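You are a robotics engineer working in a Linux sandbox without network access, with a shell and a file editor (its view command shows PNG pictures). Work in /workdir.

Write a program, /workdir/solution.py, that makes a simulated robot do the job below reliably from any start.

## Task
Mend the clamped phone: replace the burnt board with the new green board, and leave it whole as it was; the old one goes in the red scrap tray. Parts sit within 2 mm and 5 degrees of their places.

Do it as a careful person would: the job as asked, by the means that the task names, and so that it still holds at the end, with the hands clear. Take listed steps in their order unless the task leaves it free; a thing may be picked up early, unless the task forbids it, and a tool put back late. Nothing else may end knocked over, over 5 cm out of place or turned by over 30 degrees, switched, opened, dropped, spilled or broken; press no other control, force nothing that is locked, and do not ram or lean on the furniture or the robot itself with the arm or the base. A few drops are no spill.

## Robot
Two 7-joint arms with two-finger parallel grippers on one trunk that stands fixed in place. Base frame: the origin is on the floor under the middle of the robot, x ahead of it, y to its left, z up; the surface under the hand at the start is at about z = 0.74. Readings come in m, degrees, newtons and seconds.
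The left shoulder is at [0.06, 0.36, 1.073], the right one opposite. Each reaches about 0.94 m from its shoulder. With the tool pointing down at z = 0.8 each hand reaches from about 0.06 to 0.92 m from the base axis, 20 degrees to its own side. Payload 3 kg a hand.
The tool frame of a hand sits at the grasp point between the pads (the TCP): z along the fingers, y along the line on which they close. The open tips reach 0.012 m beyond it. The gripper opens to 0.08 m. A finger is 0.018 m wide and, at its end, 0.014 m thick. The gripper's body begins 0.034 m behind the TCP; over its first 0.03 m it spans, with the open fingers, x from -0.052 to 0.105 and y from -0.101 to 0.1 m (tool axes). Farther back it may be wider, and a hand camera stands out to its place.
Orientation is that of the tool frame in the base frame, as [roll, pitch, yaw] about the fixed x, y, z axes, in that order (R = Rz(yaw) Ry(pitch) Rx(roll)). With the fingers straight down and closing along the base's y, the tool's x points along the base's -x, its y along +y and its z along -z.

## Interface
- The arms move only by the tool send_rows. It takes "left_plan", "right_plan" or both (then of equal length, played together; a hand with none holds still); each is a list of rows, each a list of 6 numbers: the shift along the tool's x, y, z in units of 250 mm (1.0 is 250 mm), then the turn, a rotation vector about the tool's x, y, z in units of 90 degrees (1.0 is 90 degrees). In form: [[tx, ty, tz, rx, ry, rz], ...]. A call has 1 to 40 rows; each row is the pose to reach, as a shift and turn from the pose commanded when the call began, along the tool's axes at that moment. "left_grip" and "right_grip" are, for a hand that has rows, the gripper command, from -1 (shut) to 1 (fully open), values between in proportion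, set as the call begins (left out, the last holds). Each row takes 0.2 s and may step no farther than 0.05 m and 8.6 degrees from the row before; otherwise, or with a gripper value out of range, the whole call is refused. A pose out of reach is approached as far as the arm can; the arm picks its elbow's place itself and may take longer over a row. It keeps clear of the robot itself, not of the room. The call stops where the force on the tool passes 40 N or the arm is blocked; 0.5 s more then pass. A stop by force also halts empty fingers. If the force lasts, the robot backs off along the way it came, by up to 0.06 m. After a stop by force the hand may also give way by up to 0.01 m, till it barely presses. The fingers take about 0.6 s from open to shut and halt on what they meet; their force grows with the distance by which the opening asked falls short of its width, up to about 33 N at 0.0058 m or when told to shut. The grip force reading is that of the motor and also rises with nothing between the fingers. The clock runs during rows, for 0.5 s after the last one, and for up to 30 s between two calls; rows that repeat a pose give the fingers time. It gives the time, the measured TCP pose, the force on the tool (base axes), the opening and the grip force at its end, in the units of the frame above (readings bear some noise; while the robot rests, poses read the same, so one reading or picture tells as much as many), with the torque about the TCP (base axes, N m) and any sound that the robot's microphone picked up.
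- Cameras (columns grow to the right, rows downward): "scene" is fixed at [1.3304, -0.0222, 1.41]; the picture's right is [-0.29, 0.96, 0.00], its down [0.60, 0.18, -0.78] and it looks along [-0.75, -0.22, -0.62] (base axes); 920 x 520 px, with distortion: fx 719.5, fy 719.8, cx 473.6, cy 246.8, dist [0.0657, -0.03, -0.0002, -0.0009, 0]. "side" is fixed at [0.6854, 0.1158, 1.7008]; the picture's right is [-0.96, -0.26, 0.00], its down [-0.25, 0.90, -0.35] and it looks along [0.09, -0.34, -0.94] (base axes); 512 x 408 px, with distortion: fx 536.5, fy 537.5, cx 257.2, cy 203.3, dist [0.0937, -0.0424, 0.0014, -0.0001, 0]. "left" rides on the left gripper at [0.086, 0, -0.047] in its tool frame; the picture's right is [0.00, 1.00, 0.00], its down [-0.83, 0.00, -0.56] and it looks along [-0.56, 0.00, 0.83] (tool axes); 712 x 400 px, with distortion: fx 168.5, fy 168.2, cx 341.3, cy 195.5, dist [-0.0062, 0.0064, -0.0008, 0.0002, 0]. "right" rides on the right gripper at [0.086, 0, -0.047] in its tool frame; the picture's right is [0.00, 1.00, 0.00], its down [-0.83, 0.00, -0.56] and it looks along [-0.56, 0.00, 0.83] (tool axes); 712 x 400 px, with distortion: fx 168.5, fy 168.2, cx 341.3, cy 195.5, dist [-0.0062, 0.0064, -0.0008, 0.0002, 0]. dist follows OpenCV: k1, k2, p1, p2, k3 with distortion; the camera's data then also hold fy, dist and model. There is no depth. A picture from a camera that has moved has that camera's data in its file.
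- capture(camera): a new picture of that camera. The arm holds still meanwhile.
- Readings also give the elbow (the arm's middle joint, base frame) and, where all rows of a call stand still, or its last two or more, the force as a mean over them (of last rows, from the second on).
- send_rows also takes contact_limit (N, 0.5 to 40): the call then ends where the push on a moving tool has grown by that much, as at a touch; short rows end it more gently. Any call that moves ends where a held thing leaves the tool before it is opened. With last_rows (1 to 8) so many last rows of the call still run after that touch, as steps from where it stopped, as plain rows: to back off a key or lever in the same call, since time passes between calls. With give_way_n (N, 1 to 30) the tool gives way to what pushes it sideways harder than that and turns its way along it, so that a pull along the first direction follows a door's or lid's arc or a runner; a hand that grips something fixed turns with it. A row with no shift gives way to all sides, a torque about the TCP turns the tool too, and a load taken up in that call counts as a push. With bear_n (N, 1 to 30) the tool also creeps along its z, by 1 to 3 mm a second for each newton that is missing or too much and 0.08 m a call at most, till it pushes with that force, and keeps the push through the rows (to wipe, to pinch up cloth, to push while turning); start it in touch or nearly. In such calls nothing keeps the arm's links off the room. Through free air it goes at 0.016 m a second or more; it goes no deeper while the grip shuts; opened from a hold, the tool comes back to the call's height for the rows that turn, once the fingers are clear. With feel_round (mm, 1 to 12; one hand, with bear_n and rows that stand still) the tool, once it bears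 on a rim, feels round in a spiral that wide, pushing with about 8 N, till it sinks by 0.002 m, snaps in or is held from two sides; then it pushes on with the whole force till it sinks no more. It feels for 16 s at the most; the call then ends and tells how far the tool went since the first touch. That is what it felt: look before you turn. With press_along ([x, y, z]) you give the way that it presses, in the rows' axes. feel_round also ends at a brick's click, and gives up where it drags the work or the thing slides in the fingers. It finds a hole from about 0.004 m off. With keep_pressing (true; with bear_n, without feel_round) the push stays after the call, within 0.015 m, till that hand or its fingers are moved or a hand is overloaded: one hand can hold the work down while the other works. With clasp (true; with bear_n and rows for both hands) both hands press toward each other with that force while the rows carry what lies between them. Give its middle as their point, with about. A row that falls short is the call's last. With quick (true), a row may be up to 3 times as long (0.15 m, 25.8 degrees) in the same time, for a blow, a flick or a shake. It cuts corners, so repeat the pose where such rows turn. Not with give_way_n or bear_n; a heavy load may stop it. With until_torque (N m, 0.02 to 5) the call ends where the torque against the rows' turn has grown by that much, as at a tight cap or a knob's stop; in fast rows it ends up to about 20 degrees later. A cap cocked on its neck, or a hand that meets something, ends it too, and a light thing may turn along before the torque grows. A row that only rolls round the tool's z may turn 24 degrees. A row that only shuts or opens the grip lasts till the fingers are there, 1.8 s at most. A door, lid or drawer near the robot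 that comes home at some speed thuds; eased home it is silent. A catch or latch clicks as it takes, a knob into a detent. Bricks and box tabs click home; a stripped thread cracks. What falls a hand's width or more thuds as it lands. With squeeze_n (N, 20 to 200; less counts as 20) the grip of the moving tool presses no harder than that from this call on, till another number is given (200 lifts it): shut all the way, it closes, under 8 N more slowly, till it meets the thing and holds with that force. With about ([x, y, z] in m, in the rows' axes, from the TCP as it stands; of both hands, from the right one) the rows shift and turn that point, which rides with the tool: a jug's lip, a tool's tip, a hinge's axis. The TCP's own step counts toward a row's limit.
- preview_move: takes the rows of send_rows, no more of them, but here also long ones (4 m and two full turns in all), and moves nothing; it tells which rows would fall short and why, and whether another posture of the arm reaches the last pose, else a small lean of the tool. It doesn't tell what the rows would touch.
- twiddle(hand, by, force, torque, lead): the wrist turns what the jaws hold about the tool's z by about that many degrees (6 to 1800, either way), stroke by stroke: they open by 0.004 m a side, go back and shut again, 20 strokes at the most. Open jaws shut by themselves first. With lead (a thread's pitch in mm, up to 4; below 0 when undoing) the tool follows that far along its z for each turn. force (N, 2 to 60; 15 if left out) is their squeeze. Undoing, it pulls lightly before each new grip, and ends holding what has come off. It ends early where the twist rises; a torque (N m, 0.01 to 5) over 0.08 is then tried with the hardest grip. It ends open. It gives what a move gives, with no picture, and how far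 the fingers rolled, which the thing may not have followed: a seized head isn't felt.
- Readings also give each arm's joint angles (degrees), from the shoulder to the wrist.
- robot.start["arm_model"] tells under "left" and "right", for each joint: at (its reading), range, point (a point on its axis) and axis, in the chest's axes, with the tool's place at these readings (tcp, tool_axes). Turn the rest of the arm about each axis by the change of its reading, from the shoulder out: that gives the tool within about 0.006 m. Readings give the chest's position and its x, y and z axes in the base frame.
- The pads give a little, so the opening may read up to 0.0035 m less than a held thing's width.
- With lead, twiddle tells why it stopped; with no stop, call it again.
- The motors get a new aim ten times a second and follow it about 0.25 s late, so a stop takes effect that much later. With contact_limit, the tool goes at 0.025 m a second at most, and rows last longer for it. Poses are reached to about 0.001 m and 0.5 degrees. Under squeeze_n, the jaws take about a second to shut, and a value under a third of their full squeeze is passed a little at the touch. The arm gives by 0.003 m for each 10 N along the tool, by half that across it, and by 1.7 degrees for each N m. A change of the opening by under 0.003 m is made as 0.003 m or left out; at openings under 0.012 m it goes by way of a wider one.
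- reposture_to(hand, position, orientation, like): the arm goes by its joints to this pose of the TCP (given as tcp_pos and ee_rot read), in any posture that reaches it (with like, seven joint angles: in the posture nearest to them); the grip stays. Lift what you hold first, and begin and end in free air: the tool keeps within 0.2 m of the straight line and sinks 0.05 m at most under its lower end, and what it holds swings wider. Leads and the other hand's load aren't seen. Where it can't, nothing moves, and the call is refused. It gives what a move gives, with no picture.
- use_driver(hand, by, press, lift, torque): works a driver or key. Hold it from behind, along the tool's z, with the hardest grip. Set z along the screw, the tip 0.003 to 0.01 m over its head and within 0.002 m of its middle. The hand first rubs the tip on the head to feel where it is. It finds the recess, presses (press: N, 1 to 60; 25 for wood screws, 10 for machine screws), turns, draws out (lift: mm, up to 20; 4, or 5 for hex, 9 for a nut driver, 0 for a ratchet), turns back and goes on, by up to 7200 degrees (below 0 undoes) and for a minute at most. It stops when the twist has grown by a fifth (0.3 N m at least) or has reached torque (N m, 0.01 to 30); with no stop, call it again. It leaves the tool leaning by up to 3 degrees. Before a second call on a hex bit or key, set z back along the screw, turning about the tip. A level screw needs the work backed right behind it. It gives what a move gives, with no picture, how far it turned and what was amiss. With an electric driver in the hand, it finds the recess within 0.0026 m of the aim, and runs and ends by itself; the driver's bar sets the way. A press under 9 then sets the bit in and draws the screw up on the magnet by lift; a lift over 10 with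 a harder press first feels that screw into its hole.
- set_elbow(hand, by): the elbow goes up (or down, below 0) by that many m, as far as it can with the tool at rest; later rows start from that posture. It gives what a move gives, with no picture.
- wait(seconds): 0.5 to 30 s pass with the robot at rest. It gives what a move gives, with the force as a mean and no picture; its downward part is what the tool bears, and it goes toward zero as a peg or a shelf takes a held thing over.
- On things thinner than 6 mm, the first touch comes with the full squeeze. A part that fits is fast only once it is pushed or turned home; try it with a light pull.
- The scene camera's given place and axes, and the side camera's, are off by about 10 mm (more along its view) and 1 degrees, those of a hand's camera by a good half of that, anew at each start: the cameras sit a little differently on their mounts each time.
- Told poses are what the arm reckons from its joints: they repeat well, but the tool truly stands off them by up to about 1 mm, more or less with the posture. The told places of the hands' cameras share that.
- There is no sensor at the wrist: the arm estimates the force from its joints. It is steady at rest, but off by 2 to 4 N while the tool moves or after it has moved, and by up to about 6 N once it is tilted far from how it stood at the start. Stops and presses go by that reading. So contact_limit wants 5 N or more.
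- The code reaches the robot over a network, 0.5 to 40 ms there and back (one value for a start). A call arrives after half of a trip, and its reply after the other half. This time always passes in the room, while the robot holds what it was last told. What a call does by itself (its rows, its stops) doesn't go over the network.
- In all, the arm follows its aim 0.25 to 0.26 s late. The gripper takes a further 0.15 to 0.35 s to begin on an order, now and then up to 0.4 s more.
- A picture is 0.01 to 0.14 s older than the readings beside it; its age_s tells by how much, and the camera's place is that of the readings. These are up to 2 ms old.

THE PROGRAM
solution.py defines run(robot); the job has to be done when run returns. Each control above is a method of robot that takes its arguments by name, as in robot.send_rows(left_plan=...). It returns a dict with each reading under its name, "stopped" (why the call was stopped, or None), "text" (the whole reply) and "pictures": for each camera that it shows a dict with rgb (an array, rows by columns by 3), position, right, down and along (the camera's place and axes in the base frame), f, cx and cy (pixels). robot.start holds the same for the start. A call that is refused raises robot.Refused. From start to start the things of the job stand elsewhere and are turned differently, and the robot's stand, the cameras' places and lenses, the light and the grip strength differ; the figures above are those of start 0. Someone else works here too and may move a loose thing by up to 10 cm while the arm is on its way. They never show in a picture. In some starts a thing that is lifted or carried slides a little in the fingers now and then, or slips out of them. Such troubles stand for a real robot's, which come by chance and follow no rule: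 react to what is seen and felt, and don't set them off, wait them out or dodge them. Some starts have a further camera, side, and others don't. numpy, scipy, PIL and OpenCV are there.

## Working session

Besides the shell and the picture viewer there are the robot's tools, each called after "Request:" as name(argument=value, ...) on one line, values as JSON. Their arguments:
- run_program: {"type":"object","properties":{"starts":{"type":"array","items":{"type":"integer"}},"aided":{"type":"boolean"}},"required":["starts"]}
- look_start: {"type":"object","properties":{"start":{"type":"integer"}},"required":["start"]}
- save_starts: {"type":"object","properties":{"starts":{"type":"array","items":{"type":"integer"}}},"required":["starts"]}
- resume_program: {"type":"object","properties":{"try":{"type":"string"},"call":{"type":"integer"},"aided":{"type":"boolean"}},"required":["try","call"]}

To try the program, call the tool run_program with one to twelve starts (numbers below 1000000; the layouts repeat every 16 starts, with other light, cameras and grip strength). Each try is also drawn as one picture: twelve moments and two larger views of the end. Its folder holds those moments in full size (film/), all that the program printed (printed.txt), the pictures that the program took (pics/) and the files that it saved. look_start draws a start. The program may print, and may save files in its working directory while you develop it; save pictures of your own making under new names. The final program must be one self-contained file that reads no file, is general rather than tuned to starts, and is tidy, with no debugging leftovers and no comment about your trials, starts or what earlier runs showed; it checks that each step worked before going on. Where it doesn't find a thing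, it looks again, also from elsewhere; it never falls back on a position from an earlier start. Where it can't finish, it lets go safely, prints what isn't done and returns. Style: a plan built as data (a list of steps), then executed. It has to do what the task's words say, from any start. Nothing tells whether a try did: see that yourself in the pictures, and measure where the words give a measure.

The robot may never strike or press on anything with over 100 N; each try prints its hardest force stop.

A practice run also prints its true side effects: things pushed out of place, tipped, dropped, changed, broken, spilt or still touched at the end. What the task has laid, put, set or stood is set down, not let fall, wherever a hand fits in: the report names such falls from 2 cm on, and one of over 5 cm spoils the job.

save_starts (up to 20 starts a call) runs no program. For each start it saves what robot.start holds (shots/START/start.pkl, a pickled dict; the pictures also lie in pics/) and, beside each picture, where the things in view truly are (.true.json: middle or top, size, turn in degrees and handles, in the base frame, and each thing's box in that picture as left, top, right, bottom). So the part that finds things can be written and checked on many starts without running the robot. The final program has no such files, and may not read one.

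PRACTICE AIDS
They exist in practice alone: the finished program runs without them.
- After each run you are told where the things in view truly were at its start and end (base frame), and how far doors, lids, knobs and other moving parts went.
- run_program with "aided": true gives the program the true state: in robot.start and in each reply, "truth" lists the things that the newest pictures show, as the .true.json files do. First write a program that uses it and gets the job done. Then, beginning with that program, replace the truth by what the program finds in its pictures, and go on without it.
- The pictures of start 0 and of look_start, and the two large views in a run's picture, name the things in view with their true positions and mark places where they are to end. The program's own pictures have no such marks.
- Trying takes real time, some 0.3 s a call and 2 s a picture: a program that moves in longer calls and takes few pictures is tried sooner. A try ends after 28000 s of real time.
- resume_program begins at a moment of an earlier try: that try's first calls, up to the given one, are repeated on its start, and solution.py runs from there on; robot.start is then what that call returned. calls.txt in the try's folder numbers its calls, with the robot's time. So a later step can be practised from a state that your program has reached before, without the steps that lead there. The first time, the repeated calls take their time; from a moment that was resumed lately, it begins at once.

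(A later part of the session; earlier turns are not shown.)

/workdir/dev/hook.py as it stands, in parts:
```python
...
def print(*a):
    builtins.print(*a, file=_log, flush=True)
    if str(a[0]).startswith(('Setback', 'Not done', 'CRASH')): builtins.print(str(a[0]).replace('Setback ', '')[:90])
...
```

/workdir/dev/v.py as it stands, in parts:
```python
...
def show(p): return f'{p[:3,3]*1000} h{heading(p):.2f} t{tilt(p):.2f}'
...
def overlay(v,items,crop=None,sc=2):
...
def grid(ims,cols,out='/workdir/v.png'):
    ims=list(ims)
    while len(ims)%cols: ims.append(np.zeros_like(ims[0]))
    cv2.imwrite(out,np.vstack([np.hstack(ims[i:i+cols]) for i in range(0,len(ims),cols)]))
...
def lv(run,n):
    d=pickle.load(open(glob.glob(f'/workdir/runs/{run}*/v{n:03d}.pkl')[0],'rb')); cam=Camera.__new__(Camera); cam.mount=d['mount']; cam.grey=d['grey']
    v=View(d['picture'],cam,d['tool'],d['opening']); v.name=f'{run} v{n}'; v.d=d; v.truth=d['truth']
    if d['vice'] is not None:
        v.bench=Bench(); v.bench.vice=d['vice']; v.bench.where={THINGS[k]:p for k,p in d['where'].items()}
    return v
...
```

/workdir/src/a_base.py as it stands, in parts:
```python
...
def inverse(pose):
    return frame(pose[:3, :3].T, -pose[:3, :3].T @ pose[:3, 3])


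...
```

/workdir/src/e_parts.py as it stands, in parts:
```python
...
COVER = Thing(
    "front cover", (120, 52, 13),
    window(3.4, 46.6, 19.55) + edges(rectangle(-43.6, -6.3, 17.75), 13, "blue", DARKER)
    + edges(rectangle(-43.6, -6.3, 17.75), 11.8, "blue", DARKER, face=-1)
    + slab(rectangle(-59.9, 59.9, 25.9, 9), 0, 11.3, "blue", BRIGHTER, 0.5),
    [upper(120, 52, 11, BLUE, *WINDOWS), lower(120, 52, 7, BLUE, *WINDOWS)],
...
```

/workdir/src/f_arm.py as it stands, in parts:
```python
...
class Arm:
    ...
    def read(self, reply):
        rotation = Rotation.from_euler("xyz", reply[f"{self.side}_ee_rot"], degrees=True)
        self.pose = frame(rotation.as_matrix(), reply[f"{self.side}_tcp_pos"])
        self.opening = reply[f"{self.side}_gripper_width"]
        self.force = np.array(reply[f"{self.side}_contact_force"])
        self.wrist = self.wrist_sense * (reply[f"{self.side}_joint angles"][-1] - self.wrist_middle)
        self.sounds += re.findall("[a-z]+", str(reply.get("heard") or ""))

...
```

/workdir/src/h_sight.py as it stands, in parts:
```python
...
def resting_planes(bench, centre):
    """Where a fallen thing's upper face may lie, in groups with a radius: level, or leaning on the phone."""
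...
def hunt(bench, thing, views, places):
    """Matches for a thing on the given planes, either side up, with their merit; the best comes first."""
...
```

```bash
cd /workdir && for s in 54 55 56; do echo == $s; grep -v -E "play|preview|  look|  vice" runs/035_start$s/log.txt | grep -n -A22 DROP | tail -50 | cut -c1-220; done
```

```text
== 54
16:DROP front cover [811.5 -174.2 806.0 h90.1 t0.5]
17-Setback (take the cover off): dropped front cover
18- REGROUP
19- SEEK
20-  hunt front cover [808.5 -184.0 774.6 h78.4 t41.8] 0.61 [792.3 -180.8 793.0 h78.4 t137.7] 0.31 [808.6 -184.4 772.3 h78.0 t33.4] 0.29 TRUE [0.805, -0.182, 0.78] foot [0.758, 0.803] h78 t42
21-   measure front cover 2 [808.5 -183.8 774.9 h78.4 t41.4] 0.88 m 0.54  TRUE [0.805, -0.182, 0.78] foot [0.758, 0.803] h78 t42
22-  hunt front cover [808.5 -183.8 774.9 h78.4 t41.4] 0.54 [792.4 -180.7 793.4 h78.5 t138.2] 0.33 [770.0 -202.3 774.2 h173.0 t133.1] 0.04 TRUE [0.805, -0.182, 0.78] foot [0.758, 0.803] h78 t42
23- GRASP front cover None
24- DRAG front cover 
25-  way_out [(-2, 2), (-3, 5), (-4, 8), (-5, 11), (-5, 14), (-7, 17), (-8, 19)]
26- SEEK
27-  hunt front cover [772.1 -153.9 751.5 h-106.2 t13.9] 0.02 [773.3 -151.1 751.2 h77.2 t15.9] 0.02 [774.0 -145.8 751.8 h-105.2 t14.1] 0.02 TRUE [0.807, -0.182, 0.78] foot [0.758, 0.803] h77 t42
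28-  hunt front cover [809.6 -183.9 775.2 h77.2 t41.5] 0.47 [793.6 -180.4 793.7 h77.3 t138.2] 0.30 [796.6 -180.8 792.0 h77.2 t146.9] 0.09 TRUE [0.807, -0.182, 0.78] foot [0.758, 0.803] h77 t42
29-   measure front cover 2 [809.4 -183.9 775.5 h77.3 t41.8] 0.85 m 0.49  TRUE [0.807, -0.182, 0.78] foot [0.758, 0.803] h77 t42
30-  hunt front cover [809.4 -183.9 775.5 h77.3 t41.8] 0.49 [793.3 -180.4 793.8 h77.3 t137.7] 0.30 [798.4 -182.4 787.6 h82.7 t139.8] 0.07 TRUE [0.807, -0.182, 0.78] foot [0.758, 0.803] h77 t42
31- GRASP front cover None
32- DRAG front cover 
33-  way_out [(-2, 0), (-4, 1), (-4, 4), (-4, 7), (-5, 10), (-5, 13), (-6, 16), (-8, 19), (-8, 19)]
34- SEEK
35-  hunt front cover [774.6 -149.8 751.3 h74.4 t17.6] 0.02 [759.9 -147.4 776.8 h-90.4 t151.0] 0.02 [781.2 -136.4 748.2 h73.9 t17.2] 0.02 TRUE [0.807, -0.182, 0.78] foot [0.758, 0.803] h76 t42
36-  hunt front cover [810.5 -184.1 775.2 h76.4 t41.3] 0.47 [794.7 -180.4 793.7 h76.5 t138.4] 0.29 [804.7 -182.9 788.2 h76.0 t169.0] 0.09 TRUE [0.807, -0.182, 0.78] foot [0.758, 0.803] h76 t42
37-   measure front cover 2 [810.3 -184.0 775.3 h76.5 t41.6] 0.86 m 0.5  TRUE [0.807, -0.182, 0.78] foot [0.758, 0.803] h76 t42
38-  hunt front cover [810.3 -184.0 775.3 h76.5 t41.6] 0.50 [794.3 -180.3 793.8 h76.5 t137.9] 0.31 [771.2 -201.1 774.5 h171.6 t132.7] 0.04 TRUE [0.807, -0.182, 0.78] foot [0.758, 0.803] h76 t42
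== 55
16:DROP front cover [812.8 -174.2 806.1 h89.9 t0.1]
17-Setback (take the cover off): dropped front cover
18- REGROUP
19- SEEK
20-  hunt front cover [810.6 -179.1 775.3 h76.2 t41.7] 0.61 [794.5 -175.2 793.5 h76.1 t137.6] 0.35 [803.9 -177.5 788.9 h75.0 t169.3] 0.17 TRUE [0.807, -0.178, 0.78] foot [0.758, 0.803] h76 t42
21-   measure front cover 2 [810.8 -179.2 775.3 h76.3 t41.4] 0.91 m 0.53  TRUE [0.807, -0.178, 0.78] foot [0.758, 0.803] h76 t42
22-  hunt front cover [810.8 -179.2 775.3 h76.3 t41.4] 0.53 [794.9 -175.5 793.8 h76.4 t138.6] 0.32 [771.7 -196.4 773.6 h170.4 t132.6] 0.04 TRUE [0.807, -0.178, 0.78] foot [0.758, 0.803] h76 t42
23- GRASP front cover None
24- DRAG front cover 
25-  way_out [(-2, 0), (-4, 1), (-4, 4), (-4, 7), (-5, 10), (-5, 13), (-6, 16), (-9, 19), (-9, 19)]
26- SEEK
27-  hunt front cover [775.6 -143.1 752.6 h76.3 t17.7] 0.03 [774.4 -144.3 753.3 h-106.1 t14.8] 0.03 [768.4 -134.9 768.0 h75.4 t140.7] 0.02 TRUE [0.809, -0.178, 0.78] foot [0.758, 0.803] h75 t42
28-  hunt front cover [812.8 -179.2 775.7 h74.7 t41.4] 0.39 [796.9 -175.1 794.1 h74.8 t138.5] 0.25 [812.9 -180.2 767.5 h74.0 t25.3] 0.10 TRUE [0.809, -0.178, 0.78] foot [0.758, 0.803] h75 t42
29-   measure front cover 2 [812.8 -179.4 775.6 h74.8 t41.6] 0.91 m 0.51  TRUE [0.809, -0.178, 0.78] foot [0.758, 0.803] h75 t42
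30-  hunt front cover [812.8 -179.4 775.6 h74.8 t41.6] 0.51 [796.9 -175.2 794.0 h74.8 t138.3] 0.31 [773.2 -194.9 774.4 h168.6 t133.0] 0.04 TRUE [0.809, -0.178, 0.78] foot [0.758, 0.803] h75 t42
31- GRASP front cover None
32- DRAG front cover 
33-  way_out None
34-Setback (take the cover off): the front cover is hemmed in
35- REGROUP
36-   measure front cover 1 [813.2 -179.2 775.1 h75.0 t41.6] 0.94 m 0.52  TRUE [0.809, -0.178, 0.78] foot [0.758, 0.803] h75 t42
37-   measure front cover 2 [812.8 -179.3 775.7 h74.8 t41.5] 0.88 m 0.46  TRUE [0.809, -0.178, 0.78] foot [0.758, 0.803] h75 t42
38- GRASP front cover None
== 56
37-Done: take the cover off
38-   measure keypad 1 [836.3 -175.6 785.3 h90.0 t0.0] 0.87 m 0.54 seat -0.6 -0.1 -0.4 -0.0 -0.0 -0.1 TRUE [0.836, -0.175, 0.789] foot [0.785, 0.792] h90 t0
--
42:DROP keypad [836.2 -176.5 803.8 h90.0 t0.0]
43-Setback (take the keypad out): dropped keypad
44- REGROUP
45- SEEK
46-  hunt keypad [841.2 -230.3 774.4 h80.9 t14.3] 0.20 [713.6 -182.5 760.9 h90.1 t166.2] 0.08 [709.4 -175.4 764.8 h179.9 t175.8] 0.08 TRUE [0.836, -0.175, 0.789] foot [0.785, 0.792] h90 t0
47-   measure keypad 2 [837.1 -231.6 782.8 h-96.2 t12.7] 0.18 m 0.01  TRUE [0.836, -0.175, 0.789] foot [0.785, 0.792] h90 t0
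48-  hunt keypad [833.5 -231.5 776.2 h-175.3 t14.6] 0.03 [834.1 -231.6 778.6 h178.1 t10.0] 0.03 [836.3 -229.9 786.8 h-89.9 t2.2] 0.02 TRUE [0.836, -0.175, 0.789] foot [0.785, 0.792] h90 t0
49-   measure keypad 2 [715.8 -182.8 761.5 h90.2 t180.0] 0.43 m 0.04  TRUE [0.836, -0.175, 0.789] foot [0.785, 0.792] h90 t0
50-  hunt keypad [722.2 -178.8 758.7 h179.3 t173.0] 0.06 [722.5 -178.7 762.7 h-179.8 t176.3] 0.04 [711.8 -180.3 751.0 h88.6 t21.6] 0.01 TRUE [0.836, -0.175, 0.789] foot [0.785, 0.792] h90 t0
51-  hunt keypad [836.3 -174.6 786.3 h89.8 t0.0] 0.62 [707.4 -177.2 754.8 h-178.0 t164.6] 0.08 [957.4 -153.9 756.7 h173.4 t159.9] 0.07 TRUE [0.836, -0.175, 0.789] foot [0.785, 0.792] h90 t0
52-   measure keypad 2 [836.2 -174.5 786.1 h89.9 t0.0] 0.88 m 0.57 seat 0.6 -0.0 0.3 -0.0 -0.0 -0.1 TRUE [0.836, -0.175, 0.789] foot [0.785, 0.792] h90 t0
53-  hunt keypad [836.2 -174.5 786.1 h89.9 t0.0] 0.57 [828.1 -175.4 784.2 h179.5 t9.0] 0.02 [837.8 -164.4 784.3 h-1.2 t11.0] 0.02 TRUE [0.836, -0.175, 0.789] foot [0.785, 0.792] h90 t0
54- GRASP keypad Grasp(way=0, x=0, higher=0, pitch=0, room=7)
55-  in_hand keypad -0.5 -0.1 -0.2 -0.0 -0.8 0.1 0.75 [836.7 -174.7 803.6 h89.9 t0.8] TRUE [0.836, -0.175, 0.807] foot [0.803, 0.81] h90 t0
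56- SET_DOWN
57-  in_hand keypad 0.1 -0.1 -0.1 0.0 -0.7 0.1 0.74 [676.6 -22.6 779.7 h89.9 t0.7] TRUE [0.676, -0.023, 0.783] foot [0.779, 0.786] h90 t0
58-   measure keypad 1 [676.6 -23.3 740.0 h90.3 t0.0] 0.85 m 0.49  TRUE [0.676, -0.023, 0.743] foot [0.74, 0.747] h90 t0
59-Done: take the keypad out
60-   measure screen 1 [836.4 -231.1 785.3 h90.0 t0.0] 0.94 m 0.77 seat -0.5 0.0 -0.4 -0.0 -0.0 -0.1 TRUE [0.836, -0.231, 0.787] foot [0.785, 0.789] h90 t0
61- GRASP screen Grasp(way=0, x=0, higher=0, pitch=0, room=7)
62-  in_hand screen 0.0 -0.2 -0.7 -0.1 -0.1 -0.0 0.86 [836.5 -231.6 803.1 h89.9 t0.1] TRUE [0.836, -0.231, 0.805] foot [0.803, 0.807] h90 t0
63- SET_DOWN
64-  in_hand screen 0.1 -0.2 -0.5 -0.0 -0.1 -0.0 0.93 [716.5 -102.9 779.9 h89.9 t0.1] TRUE [0.716, -0.103, 0.782] foot [0.78, 0.784] h90 t0
--
77:DROP new board [731.2 -204.1 782.1 h90.0 t0.0]
78-Setback (fit the new board): dropped new board
79- REGROUP
80- SEEK
81-  hunt new board [732.2 -202.7 754.1 h90.1 t21.4] 0.85 [734.8 -206.4 764.6 h89.9 t10.1] 0.14 [734.2 -190.8 759.6 h-90.0 t158.8] 0.09 TRUE [0.732, -0.203, 0.756] foot [0.746, 0.765] h90 t20
82-   measure new board 2 [732.1 -203.0 754.2 h89.9 t20.8] 0.93 m 0.72  TRUE [0.732, -0.203, 0.756] foot [0.746, 0.765] h90 t20
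83-  hunt new board [732.1 -203.0 754.2 h89.9 t20.8] 0.72 [733.9 -191.1 759.0 h-89.9 t159.0] 0.08 [732.0 -235.6 754.3 h89.8 t21.2] 0.08 TRUE [0.732, -0.203, 0.756] foot [0.746, 0.765] h90 t20
84-   measure new board 1 [731.8 -203.1 753.8 h90.0 t20.9] 0.96 m 0.87  TRUE [0.732, -0.203, 0.756] foot [0.746, 0.765] h90 t20
85-   measure new board 2 [731.7 -203.0 754.0 h89.9 t20.9] 0.88 m 0.65  TRUE [0.732, -0.203, 0.756] foot [0.746, 0.765] h90 t20
86- GRASP new board None
87- DRAG new board 
88-  way_out [(1, -2), (2, -5), (2, -8), (2, -10)]
89-Setback (fit the new board): the fingers can't get at the new board
90- REGROUP
91-   measure new board 1 [732.1 -203.2 753.8 h90.0 t20.9] 0.96 m 0.87  TRUE [0.732, -0.203, 0.756] foot [0.746, 0.765] h90 t20
92-   measure new board 2 [731.9 -203.1 754.1 h89.8 t20.8] 0.87 m 0.63  TRUE [0.732, -0.203, 0.756] foot [0.746, 0.765] h90 t20
93-   measure new board 1 [732.0 -203.2 753.9 h90.0 t20.8] 0.97 m 0.88  TRUE [0.732, -0.203, 0.756] foot [0.746, 0.765] h90 t20
94-   measure new board 2 [731.9 -203.1 754.0 h89.9 t20.7] 0.89 m 0.66  TRUE [0.732, -0.203, 0.756] foot [0.746, 0.765] h90 t20
95- GRASP new board None
96- DRAG new board 
97-  way_out [(1, -2), (2, -5), (2, -8), (2, -10)]
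98-Setback (fit the new board): the fingers can't get at the new board
99- REGROUP
```

```bash
cd /workdir && grep -v -E "preview|  look|  vice" runs/035_start57/log.txt | grep -E "play r" | awk '{print}' | sed -E 's/ e .* w / w /' | cut -c1-130 | awk 'NR%6==0' | head -70; sed -n '/DRAG/,/SEEK/p' runs/035_start54/log.txt | head -14 | cut -c1-250
```

```text
    play r 36 to [827.9 -223.2 874.6 h89.8 t179.9] w 0.0302 j 147 el [0.3679, -0.3169, 1.173]  
    play r 5 to [834.5 -232.1 833.4 h89.9 t180.0] w 0.0302 j 146 el [0.3761, -0.316, 1.1441]  
    play r 2 to [836.1 -202.4 797.7 h90.0 t180.0] w 0.0511 j 148 el [0.3801, -0.3, 1.1039]  
    play r 4 to [836.1 -202.4 821.1 h89.9 t179.9] w 0.0511 j 148 el [0.3771, -0.3009, 1.1231]  
    play r 5 to [616.5 77.5 777.1 h90.0 t177.4] w 0.06 j 162 el [0.251, -0.1229, 1.1921]  
    play r 4 to [835.9 -174.1 798.3 h90.0 t180.0] w 0.06 j 142 el [0.372, -0.265, 1.081]  
    play r 3 to [782.5 -123.5 812.7 h90.1 t180.0] w 0.0528 j 142 el [0.3379, -0.213, 1.1621]  
    play r 18 to [768.1 -169.8 831.2 h90.0 t180.0] w 0.08 j 137 el [0.327, -0.222, 1.202]  
    play r 3 to [765.5 -149.7 803.4 h172.7 t161.4] w 0.0528 j 67 el [0.322, -0.235, 1.222]  
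    play r 19 to [715.3 -78.7 868.2 h-180.0 t180.0] w 0.08 j 63 el [0.3021, -0.228, 1.2488]  
    play r 1 to [732.3 -96.9 763.5 h87.2 t180.0] w 0.0448 j 145 el [0.3182, -0.1868, 1.173]  
    play r 9 to [675.7 -21.7 753.0 h90.1 t179.9] w 0.0448 j 149 el [0.29, -0.157, 1.1871]  
    play r 17 to [835.9 -259.9 840.4 h90.0 t180.0] w 0.054 j 133 el [0.3681, -0.2799, 1.1471]  
    play r 3 to [835.7 -229.8 816.5 h90.1 t179.9] w 0.0448 j 136 el [0.371, -0.273, 1.1221]  
    play r 18 to [735.9 -124.5 868.2 h-180.0 t180.0] w 0.08 j 59 el [0.312, -0.246, 1.2472]  
    play r 1 to [750.0 -142.2 768.9 h-179.5 t164.6] w 0.0522 j 57 el [0.366, -0.2579, 1.1261]  
    play r 1 to [707.7 -101.8 793.7 h179.8 t179.7] w 0.0 j 61 el [0.3169, -0.2268, 1.2248]  
    play r 19 to [730.6 -117.8 786.8 h89.4 t180.0] w 0.0597 j 141 el [0.3117, -0.1928, 1.1961]  
    play r 3 to [730.8 -117.6 792.5 h89.4 t180.0] w 0.0448 j 141 el [0.3119, -0.194, 1.1978]  
    play r 1 to [715.7 -101.8 760.4 h90.0 t180.0] w 0.054 j 141 el [0.311, -0.1849, 1.1871]  
    play r 3 to [835.5 -201.7 802.0 h89.9 t180.0] w 0.058 j 138 el [0.3711, -0.2639, 1.1021]  
    play r 14 to [632.3 -202.0 793.8 h90.0 t180.0] w 0.0429 j 130 el [0.2669, -0.214, 1.2788]  
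    play r 5 to [631.2 -230.2 807.9 h90.0 t180.0] w 0.0488 j 128 el [0.264, -0.2269, 1.2901]  
    play r 1 to [714.2 -201.9 768.0 h90.3 t180.0] w 0.0429 j 130 el [0.3161, -0.214, 1.2143]  
    play r 7 to [835.8 -201.7 791.5 h90.2 t180.0] w 0.0429 j 138 el [0.372, -0.2649, 1.096]  
    play r 11 to [715.8 -131.6 803.2 h90.0 t180.0] w 0.0519 j 139 el [0.3009, -0.1949, 1.219]  
    play r 7 to [715.7 -101.6 772.4 h89.9 t180.0] w 0.0448 j 141 el [0.307, -0.1839, 1.194]  
    play r 4 to [822.6 -215.8 815.5 h90.1 t180.0] w 0.0 j 136 el [0.362, -0.256, 1.141]  
    play r 3 to [799.4 -186.8 796.3 h-179.9 t178.3] w 0.0671 j 52 el [0.3609, -0.2661, 1.157]  
    play r 63 to [707.3 -92.1 795.4 h-0.1 t135.1] w 0.0521 j 21 el [0.286, -0.1651, 1.205]  
    play r 3 to [707.3 -92.2 793.4 h-0.1 t135.1] w 0.0612 j 20 el [0.2881, -0.1671, 1.206]  
    play r 4 to [715.1 -119.9 802.0 h82.1 t176.3] w 0.0612 j -164 el [0.3691, -0.4619, 1.051]  
    play r 47 to [580.0 -331.2 1010.0 h180.0 t180.0] w 0.0612 j -91 el [0.3369, -0.5201, 1.1369] stopped in row 15 (right hand): t
    play r 35 to [580.0 -331.2 1010.0 h180.0 t180.0] w 0.0612 j -82 el [0.3219, -0.5201, 1.1852] stopped in row 4 (right hand): th
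    play r 32 to [580.0 -331.2 1010.0 h180.0 t180.0] w 0.0612 j -58 el [0.2959, -0.516, 1.2369] stopped in row 6 (right hand): the
 DRAG front cover 
  way_out [(-2, 2), (-3, 5), (-4, 8), (-5, 11), (-5, 14), (-7, 17), (-8, 19)]
    play r 5 to [804.3 -182.9 826.4 h90.1 t180.0] e -0.1 0.3 -0.3 -0.2 -0.0 0.0 F [ 1.2 -0.5  0.6] w 0.0 j 148 el [0.361, -0.2848, 1.175]  
    play r 11 to [804.3 -182.9 797.8 h90.1 t180.0] e 0.7 0.8 -15.7 -0.3 -0.0 0.0 F [-0.7  0.1  1.9] w 0.0 j 148 el [0.364, -0.2841, 1.167] stopped in row 7 (right hand): the force on the tool changed by as much as was asked; the commanded pose now li
    play r 40 to [731.1 4.8 813.5 h90.1 t180.0] e -0.5 -0.7 55.2 0.4 0.0 0.0 F [ 0.9 -0.7  0.9] w 0.0 j 163 el [0.3409, -0.2049, 1.1342]  
    play r 5 to [730.4 4.3 778.3 h90.1 t179.6] e 0.0 -0.1 -0.4 0.0 0.0 0.0 F [-0.2 -1.4 -0.4] w 0.0 j 163 el [0.3381, -0.2059, 1.1471]  
 SEEK
 DRAG front cover 
  way_out [(-2, 0), (-4, 1), (-4, 4), (-4, 7), (-5, 10), (-5, 13), (-6, 16), (-8, 19), (-8, 19)]
    play r 5 to [805.2 -183.0 827.3 h90.1 t180.0] e 0.5 -0.1 -0.2 0.0 -0.1 0.1 F [ 2.4 -0.5  0.7] w 0.0 j 147 el [0.36, -0.28, 1.173]  
    play r 11 to [805.2 -183.0 798.4 h90.1 t180.0] e 0.2 0.8 -15.0 0.0 -0.1 0.1 F [ 1.6 -0.7  3.3] w 0.0 j 147 el [0.3629, -0.279, 1.164] stopped in row 7 (right hand): the force on the tool changed by as much as was asked; the commanded pose now lie
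    play r 40 to [747.4 -10.6 813.4 h90.1 t180.0] e 0.7 -1.1 49.2 0.0 -0.1 0.1 F [ 1.3 -1.3  2. ] w 0.0 j 160 el [0.344, -0.207, 1.1269]  
    play r 5 to [746.3 -9.9 784.2 h90.0 t179.9] e -0.7 -0.2 -0.1 0.0 0.0 0.0 F [ 0.1 -0.8  2.1] w 0.0 j 160 el [0.3411, -0.208, 1.1411]  
 SEEK
```

View /workdir/runs/035_start54/film.png

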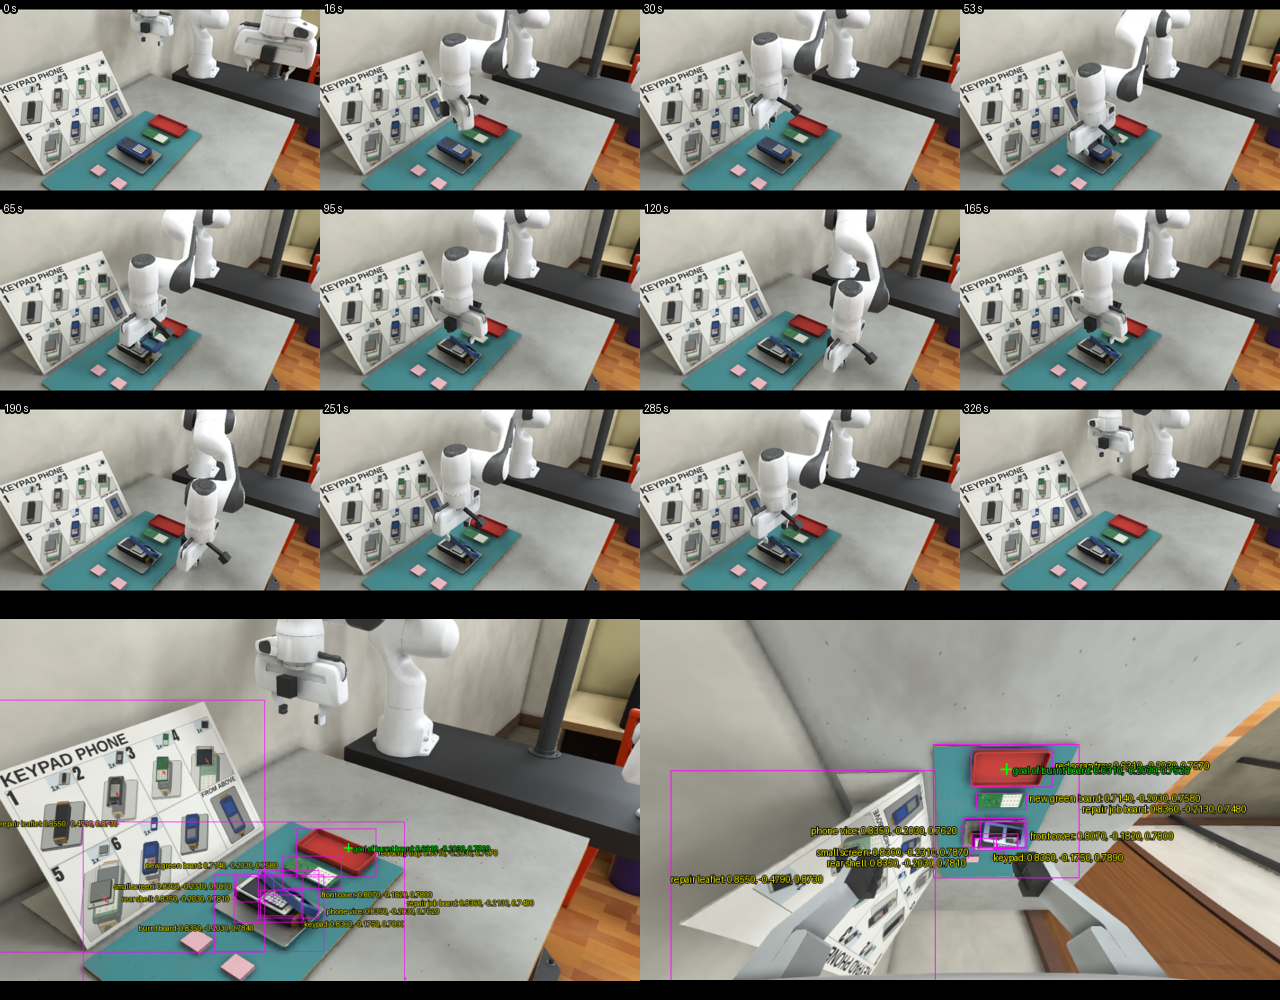

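```bash
cd /workdir && for f in runs/0{1[5-9],2,3[0-4]}*/log.txt; do if grep -q "slipped" $f; then grep -v -E "play|preview|  look|  vice" $f | grep -A8 "slipped" | grep -E "slipped|hunt|GRASP" | awk -v f=$(basename $(dirname $f)) '/slipped/{s=$0; n=0} /hunt/{if(n++==0){i=index($0,"TRUE"); print f, substr(s,9,45), "|", (i?substr($0,i):substr($0,1,80))}} /GRASP/{print "      ", $0}'; fi; done 2>/dev/null | cut -c1-170; grep -l slipped runs/*/printed.txt | wc -l; ls runs | wc -l
```

```text
0
108
```

```bash
cd /workdir && for f in runs/0[23]*/printed.txt; do grep -H slipped $f | sed 's/runs.//; s/.printed.txt//' | cut -c1-110; done | tail -40; cat src/b_view.py src/d_search.py | head -210
```

```text
# ------------------------------------------------------------------ pictures

CHANNELS = {
    "light": (0.33, 0.34, 0.33),
    "white": (0.6, 0.0, 0.4),
    "blue": (0.0, -1.0, 1.0),
    "olive": (0.0, 1.0, -1.0),
    "brass": (0.6, 0.4, -1.0),
    "teal": (-1.0, 0.5, 0.5),
    "red": (1.0, -0.5, -0.5),
}


class Camera:
    """What stays the same between the pictures of one camera: its colour cast and its seat on the mount."""

    def __init__(self, picture):
        self.mount, self.calibrated = np.eye(4), False
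        pixels = cv2.blur(picture["rgb"], (5, 5))[::4, ::4].reshape(-1, 3).astype(np.float32)
        pixels = pixels[(pixels.min(axis=1) > 40) & (pixels.max(axis=1) < 245)]
        self.grey = np.ones(3, np.float32)
        for spread in (0.35, 0.2, 0.12):
            even = pixels / self.grey
            plain = even.max(axis=1) - even.min(axis=1) < spread * even.mean(axis=1)
            if plain.sum() > 50:
                self.grey = np.median(pixels[plain] / pixels[plain].mean(axis=1, keepdims=True), axis=0)


class View:
    """One picture with its geometry; a hand's picture also knows where the fingers are."""

    def __init__(self, picture, camera, tool=None, opening=0.0):
        self.picture, self.camera, self.tool, self.opening = picture, camera, tool, opening
        axes = np.column_stack([picture["right"], picture["down"], picture["along"]])
        self.told = frame(Rotation.from_matrix(axes).as_matrix(), picture["position"])
        rgb = picture["rgb"].astype(np.float32) / camera.grey
        self.rgb = (rgb / np.percentile(rgb[::4, ::4].mean(axis=2), 70)).astype(np.float32)
        self.channels = {}

    @property
    def pose(self):
        return self.told @ self.camera.mount

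    def channel(self, name):
        if name not in self.channels:
            mix = cv2.GaussianBlur(self.rgb @ np.float32(CHANNELS[name]), (0, 0), 0.6)
            self.channels[name] = mix / (cv2.GaussianBlur(self.rgb.mean(axis=2), (0, 0), 10) + 0.15)
        return self.channels[name]

    def project(self, points, pose=None):
        pose = self.pose if pose is None else pose
        local = (points - pose[:3, 3]) @ pose[:3, :3]
        depth = np.maximum(local[..., 2], 1e-3)
        x, y = np.clip(local[..., 0] / depth, -2.6, 2.6), np.clip(local[..., 1] / depth, -2.6, 2.6)
        k1, k2, p1, p2, k3 = self.picture.get("dist", np.zeros(5))
        r2 = np.minimum(x * x + y * y, 1.5 * (self.picture["cx"] / self.picture["f"]) ** 2)
        gain = 1 + r2 * (k1 + r2 * (k2 + r2 * k3))
        u = x * gain + 2 * p1 * x * y + p2 * (r2 + 2 * x * x)
        v = y * gain + 2 * p2 * x * y + p1 * (r2 + 2 * y * y)
        return np.stack([self.picture["f"] * u + self.picture["cx"],
                         self.picture.get("fy", self.picture["f"]) * v + self.picture["cy"]], axis=-1)

    @cached_property
    def clear(self):
        """1 where the picture shows the room, 0 on its rim and on the gripper."""
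        mask = np.zeros(self.rgb.shape[:2], np.float32)
        mask[3:-3, 3:-3] = 1
        if self.tool is not None:
            inner = self.opening / 2 + MM
            solids = [box(-0.052, 0.032, -0.1, 0.1, -0.04, -0.034)]
            for side in (-1, 1):
                solids.append(box(-0.01, 0.01, side * inner, side * (inner + 0.015), -0.01, 0.013))
                solids.append(box(-0.012, 0.012, side * inner, side * (inner + 0.028), -0.036, -0.008))
            for corners in solids:
                outline = self.project(place_points(self.tool, corners)).astype(np.int32)
                cv2.fillConvexPoly(mask, cv2.convexHull(outline), 0)
        return mask

    @cached_property
    def room(self):
        return np.where(self.clear[..., None] > 0, self.rgb, np.float32(0.8))

    @cached_property
    def traits(self):
        return traits(cv2.GaussianBlur(self.room, (0, 0), 0.9), 3.0)

    def shows(self, pixels):
        return sample(self.clear, pixels, cv2.BORDER_CONSTANT) > 0.99


def traits(rgb, grain):
    """Brightness, two measures of colour, and the detail that is finer than grain pixels."""
    mean = rgb.mean(axis=-1)
    light = np.log(mean + 0.25)
    red, blue = (np.clip((rgb[..., k] - rgb[..., 1]) / (mean + 0.15), -0.6, 0.6) for k in (0, 2))
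    return np.stack([light, red, blue, light - cv2.GaussianBlur(light, (0, 0), grain)], axis=-1).astype(np.float32)


def box(x0, x1, y0, y1, z0, z1):
    return np.array(list(product((x0, x1), (y0, y1), (z0, z1))), float)


def sample(image, pixels, border=cv2.BORDER_REPLICATE):
    grid = pixels.reshape(len(pixels), -1, 2).astype(np.float32)
    values = cv2.remap(image, grid, None, cv2.INTER_LINEAR, borderMode=border)
    return values.reshape(pixels.shape[:-1] + image.shape[2:])


# ------------------------------------------------------------------ searching pictures for a coloured sketch

CELL = 1.5
COLOURS, DETAIL, SMOOTH = np.float32([(1, 1, 1, 0), (0.3, 0.7, 0.7, 2.5), (1, 1, 1, 5)])


@dataclass(eq=False)
class Face:
    """One side of a thing as coloured patches (x0, x1, half width, colour) on the x-y plane of pose.

    stress tells how much each of the traits counts.
    """
    pose: np.ndarray
    patches: list
    stress: np.ndarray = field(default_factory=COLOURS.copy)

    def stencil(self, degrees):
        """The traits of the patches, turned and painted on cells, and each cell's weight."""
        half = math.ceil(max(math.hypot(max(-x0, x1), width) for x0, x1, width, _ in self.patches) / CELL)
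        steps = np.arange(-2 * half, 2 * half + 1) * CELL / 2
        u, v = np.meshgrid(steps, steps)
        c, s = math.cos(math.radians(degrees)), math.sin(math.radians(degrees))
        x, y = c * u + s * v, c * v - s * u
        paint = np.zeros(x.shape + (4,), np.float32)
        for x0, x1, width, colour in self.patches:
            paint[(x >= x0) & (x <= x1) & (abs(y) <= width)] = (*colour, 1)
        paint = cv2.GaussianBlur(paint, (0, 0), 1.4)[::2, ::2]
        weight = paint[..., 3] ** 2 / (paint[..., 3] ** 2).sum()
        pattern = traits((paint[..., :3] + 1e-3) / (paint[..., 3:] + 1e-3), 1.7) * self.stress
        pattern[..., 0] -= (pattern[..., 0] * weight).sum()
        return pattern, weight

    @cached_property
    def dots(self):
        """Every other cell of the stencil: places in the thing's frame, traits and weights."""
        pattern, weight = self.stencil(0)
        rows, columns = 2 * np.array(np.nonzero(weight[::2, ::2] > 0.3 * weight.max()))
        places = (np.c_[columns, rows, 0 * rows] - len(weight) // 2 * np.array([1, 1, 0])) * CELL * MM
        return place_points(self.pose, places), pattern[rows, columns], weight[rows, columns] / weight[rows, columns].sum()

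    def compare(self, poses, views):
        """For each of the thing's poses, how far the pictures differ from this face, and their joint contrast."""
        places, pattern, weight = self.dots
        placed = places @ poses[:, :3, :3].transpose(0, 2, 1) + poses[:, None, :3, 3]
        seen = np.array([sample(view.traits, view.project(placed)) for view in views]) * self.stress
        seen[..., 0] -= (seen[..., 0] @ weight)[..., None]
        return [(squares.sum(axis=3) @ weight).mean(axis=0) for squares in ((seen - pattern) ** 2, seen ** 2 + pattern ** 2)]

    def likeness(self, poses, views):
        misfit, contrast = self.compare(poses, views)
        return 1 - misfit / contrast

    def search(self, view, planes, radius, turns, keep):
        """The thing's likeliest poses with this face on a plane, within radius of its origin, with their likeness."""
        stencils = [self.stencil(degrees) for degrees in turns]
        span = math.ceil(radius / (CELL * MM))
        found = []
        for plane in planes:
            image = plan_view(view, plane, span + len(stencils[0][1]) // 2) * self.stress
            light, energy = np.ascontiguousarray(image[..., 0]), (image ** 2).sum(axis=2)
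            for degrees, (pattern, weight) in zip(turns, stencils):
                common = cv2.matchTemplate(image, pattern * weight[..., None], cv2.TM_CCORR)
                own = cv2.matchTemplate(energy, weight, cv2.TM_CCORR) - cv2.matchTemplate(light, weight, cv2.TM_CCORR) ** 2
                likeness = 2 * common / (own + (pattern ** 2 * weight[..., None]).sum())
                for _ in range(3):
                    _, peak, _, cell = cv2.minMaxLoc(likeness)
                    place = [(k - span) * CELL * MM for k in cell] + [0]
                    found.append((plane @ level(place, degrees) @ inverse(self.pose), peak))
                    cv2.circle(likeness, cell, 16, -1, -1)
        kept = []
        for pose, likeness in sorted(found, key=lambda result: -result[1]):
            if len(kept) < keep and all(distance(pose, other) > 0.025 or angle(pose, other) > 45 for other, _ in kept):
                kept.append((pose, likeness))
        return kept

    def settle(self, guess, views):
        """The likeliest pose in the wider surroundings of guess, which may lean any way."""
        chance = np.random.default_rng(0)
        centre, scatter = np.zeros(6), np.diag(spread(7, 7, 12, 22, 22, 12) ** 2)
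        for _ in range(12):
            steps = chance.multivariate_normal(centre, scatter, 150)
            poses = np.tile(np.eye(4), (len(steps), 1, 1))
            poses[:, :3, :3], poses[:, :3, 3] = Rotation.from_rotvec(steps[:, 3:]).as_matrix(), steps[:, :3]
            likeness = self.likeness(guess @ poses, views)
            elite = steps[np.argsort(-likeness)[:15]]
            scatter = 0.25 * scatter + 0.75 * (elite - centre).T @ (elite - centre) / len(elite)
            centre = elite.mean(axis=0)
        return guess @ nudge(elite[0])


def plan_view(view, pose, half):
    """The picture's traits as they would lie on the x-y plane of pose, half cells each way."""
    steps = np.arange(-2 * half, 2 * half + 1) * CELL * MM / 2
    x, y = np.meshgrid(steps, steps)
    pixels = view.project(place_points(pose, np.stack([x, y, np.zeros_like(x)], axis=-1)))
    return traits(cv2.GaussianBlur(sample(view.room, pixels), (0, 0), 1.0)[::2, ::2], 1.7)
```

```bash
cd /workdir && ls runs | tr '\n' ' '; echo; grep -r -l -i "slip" runs/*/*.txt | head -30; for f in $(grep -l -i "slip" runs/*/printed.txt); do echo $f; grep -i -E "slip|Setback" $f | cut -c1-120; done
```

```text
002_start0 003_start0 004_start0 005_start0 006_start0 007_start1 007_start2 007_start3 007_start4 008_start10 008_start11 008_start12 008_start13 008_start14 008_start15 008_start18 008_start5 008_start6 008_start7 008_start8 008_start9 009_start18 010_start18 011_start0 012_start0 013_start0 014_start9 015_start10 015_start11 015_start13 015_start15 015_start2 015_start5 015_start6 015_start7 016_start16 016_start17 016_start19 016_start20 016_start21 016_start22 016_start24 016_start27 016_start28 016_start30 017_start6 018_start0 018_start1 018_start3 019_start3 020_start3 021_start17 021_start18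 021_start20 021_start3 021_start7 021_start9 022_start17 022_start18 022_start3 023_start3 023_start5 024_start11 024_start17 024_start27 024_start5 024_start6 025_start27 025_start31 025_start32 025_start33 025_start34 025_start35 025_start36 025_start37 025_start38 025_start39 025_start40 025_start41 026_start42 026_start43 026_start44 026_start45 026_start46 026_start47 026_start48 026_start49 026_start50 026_start51 027_start42 027_start49 028_start49 029_start49 030_start33 031_start33 032_start33 032_start35 033_start33 034_start33 034_start36 035_start52 035_start53 035_start54 035_start55 035_start56 035_start57 035_start58 035_start59 
```

```bash
cd /workdir && for f in runs/02[1-9]*/printed.txt; do s=$(grep -E "Setback|^\(" $f | cut -c1-90 | head -4 | tr '\n' ';'); [ -n "$s" ] && echo "$(basename $(dirname $f)): $s"; done; for f in runs/02[1-9]*/log.txt; do grep -v -E "preview|  look|  vice" $f | grep -B2 -A14 -m1 "Setback.*\(leav\|left\|drop\|stopped\)" | grep -E "Setback|hunt|play r" | awk -v f=$(basename $(dirname $f)) '/play r/{if(!s)p=$0} /Setback/{s=$0} /hunt/{if(n++==0){i=index($0,"TRUE"); print f, substr(s,9,22), substr(p,10,45), "|", (i?substr($0,i):substr($0,1,80))}}'; done
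```

```text
023_start3: (take the cover off): the arm stopped: stopped in row 20 (right hand): the held thing left;
024_start27: (fit the new board): the arm stopped: stopped in row 6 (right hand): the held thing left t;(fit the new board): the arm stopped: stopped in row 7 (right hand): the held thing left t;(fit the screen): the arm stopped: stopped in row 3 (right hand): the held thing left the ;(fit the keypad): the fingers can't get at the keypad;
025_start32: (fit the keypad): the arm stopped: stopped in row 8 (right hand): the held thing left the ;(fit the keypad): the arm stopped: stopped in row 8 (right hand): the held thing left the ;
025_start34: (take the keypad out): the arm stopped: stopped in row 6 (right hand): the held thing left;
026_start46: Setback (take the keypad out): the arm stopped: stopped in row 3 (right hand): the held th;
026_start47: Setback (fit the new board): the arm stopped: stopped in row 4 (right hand): the held thin;
026_start49: Setback (take the keypad out): the arm stopped: out of reach;Setback (fit the keypad): the arm stopped: stopped in row 3 (right hand): the held thing l;
026_start51: Setback (fit the keypad): the arm stopped: stopped in row 15 (right hand): the held thing ;Setback (fit the keypad): the arm stopped: stopped in row 9 (right hand): the held thing l;
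027_start42: (fit the keypad): the keypad has moved;(fit the keypad): the arm stopped: stopped in row 3 (right hand): the held thing left the ;
023_start3 (take the cover off):  r 20 to [657.1 67.4 794.8 h89.9 t179.9] e 0.2 | TRUE [0.659, 0.068, 0.747] foot [0.74, 0.753] h91 t0
024_start27 (fit the new board): t r 10 to [835.7 -203.3 815.4 h89.9 t179.8] e - | TRUE [0.774, -0.203, 0.757] foot [0.746, 0.767] h89 t23
025_start32 (fit the keypad): the  r 15 to [835.7 -175.0 816.6 h90.4 t180.0] e 6 | TRUE [0.745, -0.091, 0.751] foot [0.748, 0.755] h90 t0
025_start34 (take the keypad out): r 15 to [676.8 -22.4 792.6 h89.6 t179.8] e -9 | TRUE [0.788, -0.137, 0.761] foot [0.758, 0.765] h88 t0
027_start42 (fit the keypad): the  r 3 to [734.9 -18.2 792.6 h89.6 t180.0] e 0.4 | TRUE [0.734, -0.018, 0.743] foot [0.74, 0.747] h90 t0
```

```bash
cd /workdir && grep -A12 -m1 "DRAG" runs/035_start56/log.txt | cut -c1-200; grep -B6 -m1 "DRAG" runs/035_start56/log.txt | grep look;  grep -B6 -m1 "DRAG" runs/035_start54/log.txt | grep look; grep -v -E "play|preview|  look|  vice" runs/024_start27/log.txt | grep -A12 DRAG | cut -c1-170 | head -50
```

```text
 DRAG new board 
  way_out [(1, -2), (2, -5), (2, -8), (2, -10)]
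     preview right hand would fall short: row 3, 4, 5, 6, 7, 8, 9, 10, 11, 12, 13, 14 (row 3: joint 7 at its end (1 is at the shoulder); short by 0.001 m and 13.0 
     preview right hand would fall short: row 3, 4, 5, 6, 7, 8, 9, 10, 11, 12, 13, 14 (row 3: joint 7 at its end (1 is at the shoulder); short by 0.001 m and 15.0 
Setback (fit the new board): the fingers can't get at the new board
 REGROUP
    play r 4 to [702.3 -203.0 809.3 h0.0 t180.0] e 0.5 -0.4 -0.3 -0.0 0.0 0.0 F [-0.5 -1.7 -0.1] w 0.08 j -109 el [0.3312, -0.3531, 1.2538]  
    play l 4 to [579.9 331.1 1009.9 h-180.0 t180.0] e -0.1 -0.2 -0.0 0.0 -0.0 0.0 F [-0.7  1.5  0.4] w 0.08 j -48 el [0.14, 0.3561, 1.3901]  
    play r 48 to [731.7 -233.0 809.0 h90.0 t180.0] e -0.2 -0.5 0.0 0.0 0.1 -0.1 F [-0.2 -1.6 -0.1] w 0.08 j 128 el [0.3131, -0.2249, 1.228]  
  look v062 call 241 t 464.9 [731.2 -233.2 809.0 h90.1 t179.9]
   measure new board 1 [732.1 -203.2 753.8 h90.0 t20.9] 0.96 m 0.87  TRUE [0.732, -0.203, 0.756] foot [0.746, 0.765] h90 t20
    play r 48 to [701.7 -203.0 809.0 h0.0 t180.0] e 0.3 -0.0 -0.2 -0.2 0.2 0.1 F [-0.6 -2.9 -1.1] w 0.08 j -109 el [0.3309, -0.351, 1.2552]  
  look v063 call 244 t 475.7 [702.0 -203.0 809.2 h-0.1 t179.7]
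  look v060 call 231 t 438.4 [731.3 -232.7 809.0 h90.0 t179.7]
  look v061 call 234 t 449.5 [702.8 -202.7 809.5 h0.0 t180.0]
  look v013 call 51 t 94.7 [824.7 -184.6 844.7 h-179.8 t179.8]
  look v014 call 53 t 99.0 [808.9 -203.9 844.5 h90.1 t179.8]
 DRAG new board [array([  -0., -120.,    0.]), array([  -0., -110.,    0.]), array([  -0., -100.,    0.])]
 SEEK
  hunt new board [774.6 -289.6 755.2 h87.9 t21.8] 0.84 [774.1 -290.1 746.4 h87.8 t7.6] 0.36 [770.5 -295.4 762.4 h91.0 t11.2] 0.33 TRUE [0.774, -0.289, 0.757] foot [0.746,
   measure new board 2 [774.8 -289.5 755.4 h87.9 t22.0] 0.9 m 0.84  TRUE [0.774, -0.289, 0.757] foot [0.746, 0.767] h88 t21
  hunt new board [774.8 -289.5 755.4 h87.9 t22.0] 0.84 [754.0 -324.1 745.9 h174.3 t6.1] 0.09 [773.4 -273.7 755.7 h-75.1 t163.8] 0.08 TRUE [0.774, -0.289, 0.757] foot [0.7
 GRASP new board None
 DRAG new board [array([  0., 120.,  -0.]), array([  0., 110.,  -0.]), array([  0., 100.,  -0.])]
 SEEK
  hunt new board [776.4 -165.9 756.8 h91.4 t16.4] 0.86 [775.3 -115.9 756.5 h-89.0 t16.4] 0.50 [712.6 -205.6 752.9 h89.6 t166.6] 0.22 TRUE [0.776, -0.165, 0.758] foot [0.7
   measure new board 2 [776.6 -166.0 756.7 h91.5 t16.0] 0.92 m 0.85  TRUE [0.776, -0.165, 0.758] foot [0.75, 0.766] h92 t16
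  hunt new board [776.6 -166.0 756.7 h91.5 t16.0] 0.85 [774.9 -154.0 761.5 h-88.9 t163.7] 0.22 [774.9 -154.0 761.5 h91.1 t163.6] 0.21 TRUE [0.776, -0.165, 0.758] foot [0.
 GRASP new board None
 DRAG new board [array([  -0., -150.,    0.]), array([  -0., -140.,    0.]), array([  -0., -130.,    0.])]
 SEEK
  hunt new board [776.7 -275.4 755.9 h87.0 t22.6] 0.83 [772.1 -281.8 763.4 h90.6 t11.7] 0.32 [776.9 -271.6 745.7 h87.4 t6.4] 0.24 TRUE [0.776, -0.275, 0.757] foot [0.746,
   measure new board 2 [776.7 -275.2 756.2 h87.1 t23.2] 0.9 m 0.84  TRUE [0.776, -0.275, 0.757] foot [0.746, 0.768] h86 t22
  hunt new board [776.7 -275.2 756.2 h87.1 t23.2] 0.84 [755.3 -315.0 746.0 h179.5 t7.2] 0.09 [752.0 -258.0 757.2 h23.1 t36.3] 0.09 TRUE [0.776, -0.275, 0.757] foot [0.746
 GRASP new board None
 DRAG new board [array([  0., 150.,  -0.]), array([  0., 140.,  -0.]), array([  0., 130.,  -0.])]
 SEEK
  hunt new board [780.8 -141.6 758.1 h92.9 t17.9] 0.84 [783.4 -141.5 754.0 h93.0 t33.2] 0.52 [776.7 -141.8 765.5 h87.8 t17.2] 0.44 TRUE [0.78, -0.141, 0.759] foot [0.75, 
   measure new board 2 [780.9 -141.9 758.1 h93.1 t18.2] 0.93 m 0.84  TRUE [0.78, -0.141, 0.759] foot [0.75, 0.768] h93 t18
  hunt new board [780.9 -141.9 758.1 h93.1 t18.2] 0.84 [800.5 -112.6 764.7 h-176.7 t20.9] 0.22 [801.3 -109.9 760.1 h-166.4 t14.9] 0.15 TRUE [0.78, -0.141, 0.759] foot [0.
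 GRASP new board None
 DRAG new board [array([  -0., -150.,    0.]), array([  -0., -140.,    0.]), array([-92.,  92.,  -0.])]
 SEEK
  hunt new board [784.0 -263.0 758.1 h86.4 t0.0] 0.81 [712.9 -200.5 753.0 h90.5 t166.8] 0.21 [787.8 -263.8 753.0 h86.4 t55.4] 0.21 TRUE [0.784, -0.262, 0.76] foot [0.758,
   measure new board 2 [784.0 -263.1 758.1 h86.4 t0.0] 0.89 m 0.81  TRUE [0.784, -0.262, 0.76] foot [0.758, 0.761] h87 t0
  hunt new board [784.0 -263.1 758.1 h86.3 t0.0] 0.81 [784.9 -251.0 763.1 h-94.0 t180.0] 0.18 [784.9 -251.0 763.1 h86.1 t180.0] 0.17 TRUE [0.784, -0.262, 0.76] foot [0.75
 GRASP new board Grasp(way=0, x=-28, higher=0, pitch=0, room=7)
   measure new board 1 [784.1 -263.2 757.4 h86.3 t0.0] 0.93 m 0.82  TRUE [0.784, -0.262, 0.76] foot [0.758, 0.761] h87 t0
   measure new board 2 [784.1 -263.1 757.8 h86.3 t0.0] 0.89 m 0.8  TRUE [0.784, -0.262, 0.76] foot [0.758, 0.761] h87 t0
Setback (fit the new board): the arm stopped: stopped in row 7 (right hand): the held thing left the tool; the commanded pose is now the measured one
 REGROUP
 SEEK
  hunt new board [784.2 -263.9 757.8 h86.1 t0.0] 0.82 [713.0 -200.7 752.6 h90.5 t167.2] 0.20 [713.0 -200.7 752.6 h-89.5 t167.2] 0.20 TRUE [0.784, -0.263, 0.76] foot [0.75
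   measure new board 2 [784.0 -264.0 758.1 h86.0 t0.0] 0.89 m 0.81  TRUE [0.784, -0.263, 0.76] foot [0.758, 0.761] h86 t0
--
 DRAG new board [array([ 0., 30., -0.]), array([-21.,  21.,  -0.]), array([-30.,   0.,   0.])]
 SEEK
  hunt new board [576.5 42.1 739.5 h90.4 t0.0] 0.83 [577.0 -10.0 738.7 h-89.6 t2.9] 0.24 [579.2 54.3 744.5 h-93.2 t174.4] 0.19 TRUE [0.577, 0.042, 0.742] foot [0.74, 0.74
   measure new board 2 [576.8 41.8 739.9 h90.4 t0.0] 0.88 m 0.83  TRUE [0.577, 0.042, 0.742] foot [0.74, 0.743] h90 t0
  hunt new board [576.8 41.9 739.9 h90.4 t0.0] 0.83 [577.0 53.9 745.1 h-89.8 t177.8] 0.20 [577.0 53.9 745.1 h90.2 t177.7] 0.19 TRUE [0.577, 0.042, 0.742] foot [0.74, 0.74
 GRASP new board Grasp(way=0, x=0, higher=0, pitch=0, room=7)
   measure new board 1 [576.5 41.6 739.4 h90.3 t0.0] 0.92 m 0.88  TRUE [0.577, 0.042, 0.742] foot [0.74, 0.743] h90 t0
   measure new board 2 [576.6 42.0 739.9 h90.4 t0.0] 0.85 m 0.8  TRUE [0.577, 0.042, 0.742] foot [0.74, 0.743] h90 t0
  in_hand new board -0.5 0.3 -0.3 -0.0 -0.1 -0.1 0.92 [576.3 41.7 779.7 h90.3 t0.1] TRUE [0.577, 0.043, 0.782] foot [0.78, 0.783] h90 t0
  in_hand new board -0.5 -0.2 -0.5 -0.0 -0.2 -0.1 0.91 [836.9 -203.0 803.8 h89.9 t0.2] TRUE [0.837, -0.202, 0.806] foot [0.804, 0.808] h90 t0
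 INSERT
   measure new board 1 [836.4 -203.6 782.7 h89.9 t0.0] 0.84 m 0.75 seat 0.0 -0.3 0.4 0.0 -0.0 -0.1 TRUE [0.836, -0.203, 0.784] foot [0.782, 0.785] h90 t0
```

```bash
cd /workdir && cat > t6.py <<'E'
exec(open('/workdir/dev/v.py').read())
vs=[lv('035_start54',n) for n in (13,14)]
b=vs[0].bench
res=hunt(b,COVER,vs,resting_planes(b,vs[0].tool[:3,3]))
pose=res[0][0]; print(show(pose), res[0][1], (inverse(b.vice)@pose).round(4))
pickle.dump((b,pose) if 0 else (b.vice,{k.name:p for k,p in b.where.items()},pose),open('/tmp/c54.pkl','wb'))
grid([overlay(v,[(COVER.drawing,pose)],(200,60,500,330),3) for v in vs],2)
E
python3 t6.py
```

```text
[ 808.5  -183.77  774.91] h78.43 t41.43 0.5371717601337211 [[ 0.98  0.16  0.13  0.02]
 [-0.2   0.73  0.65  0.03]
 [ 0.01 -0.66  0.75  0.03]
 [ 0.    0.    0.    1.  ]]
```

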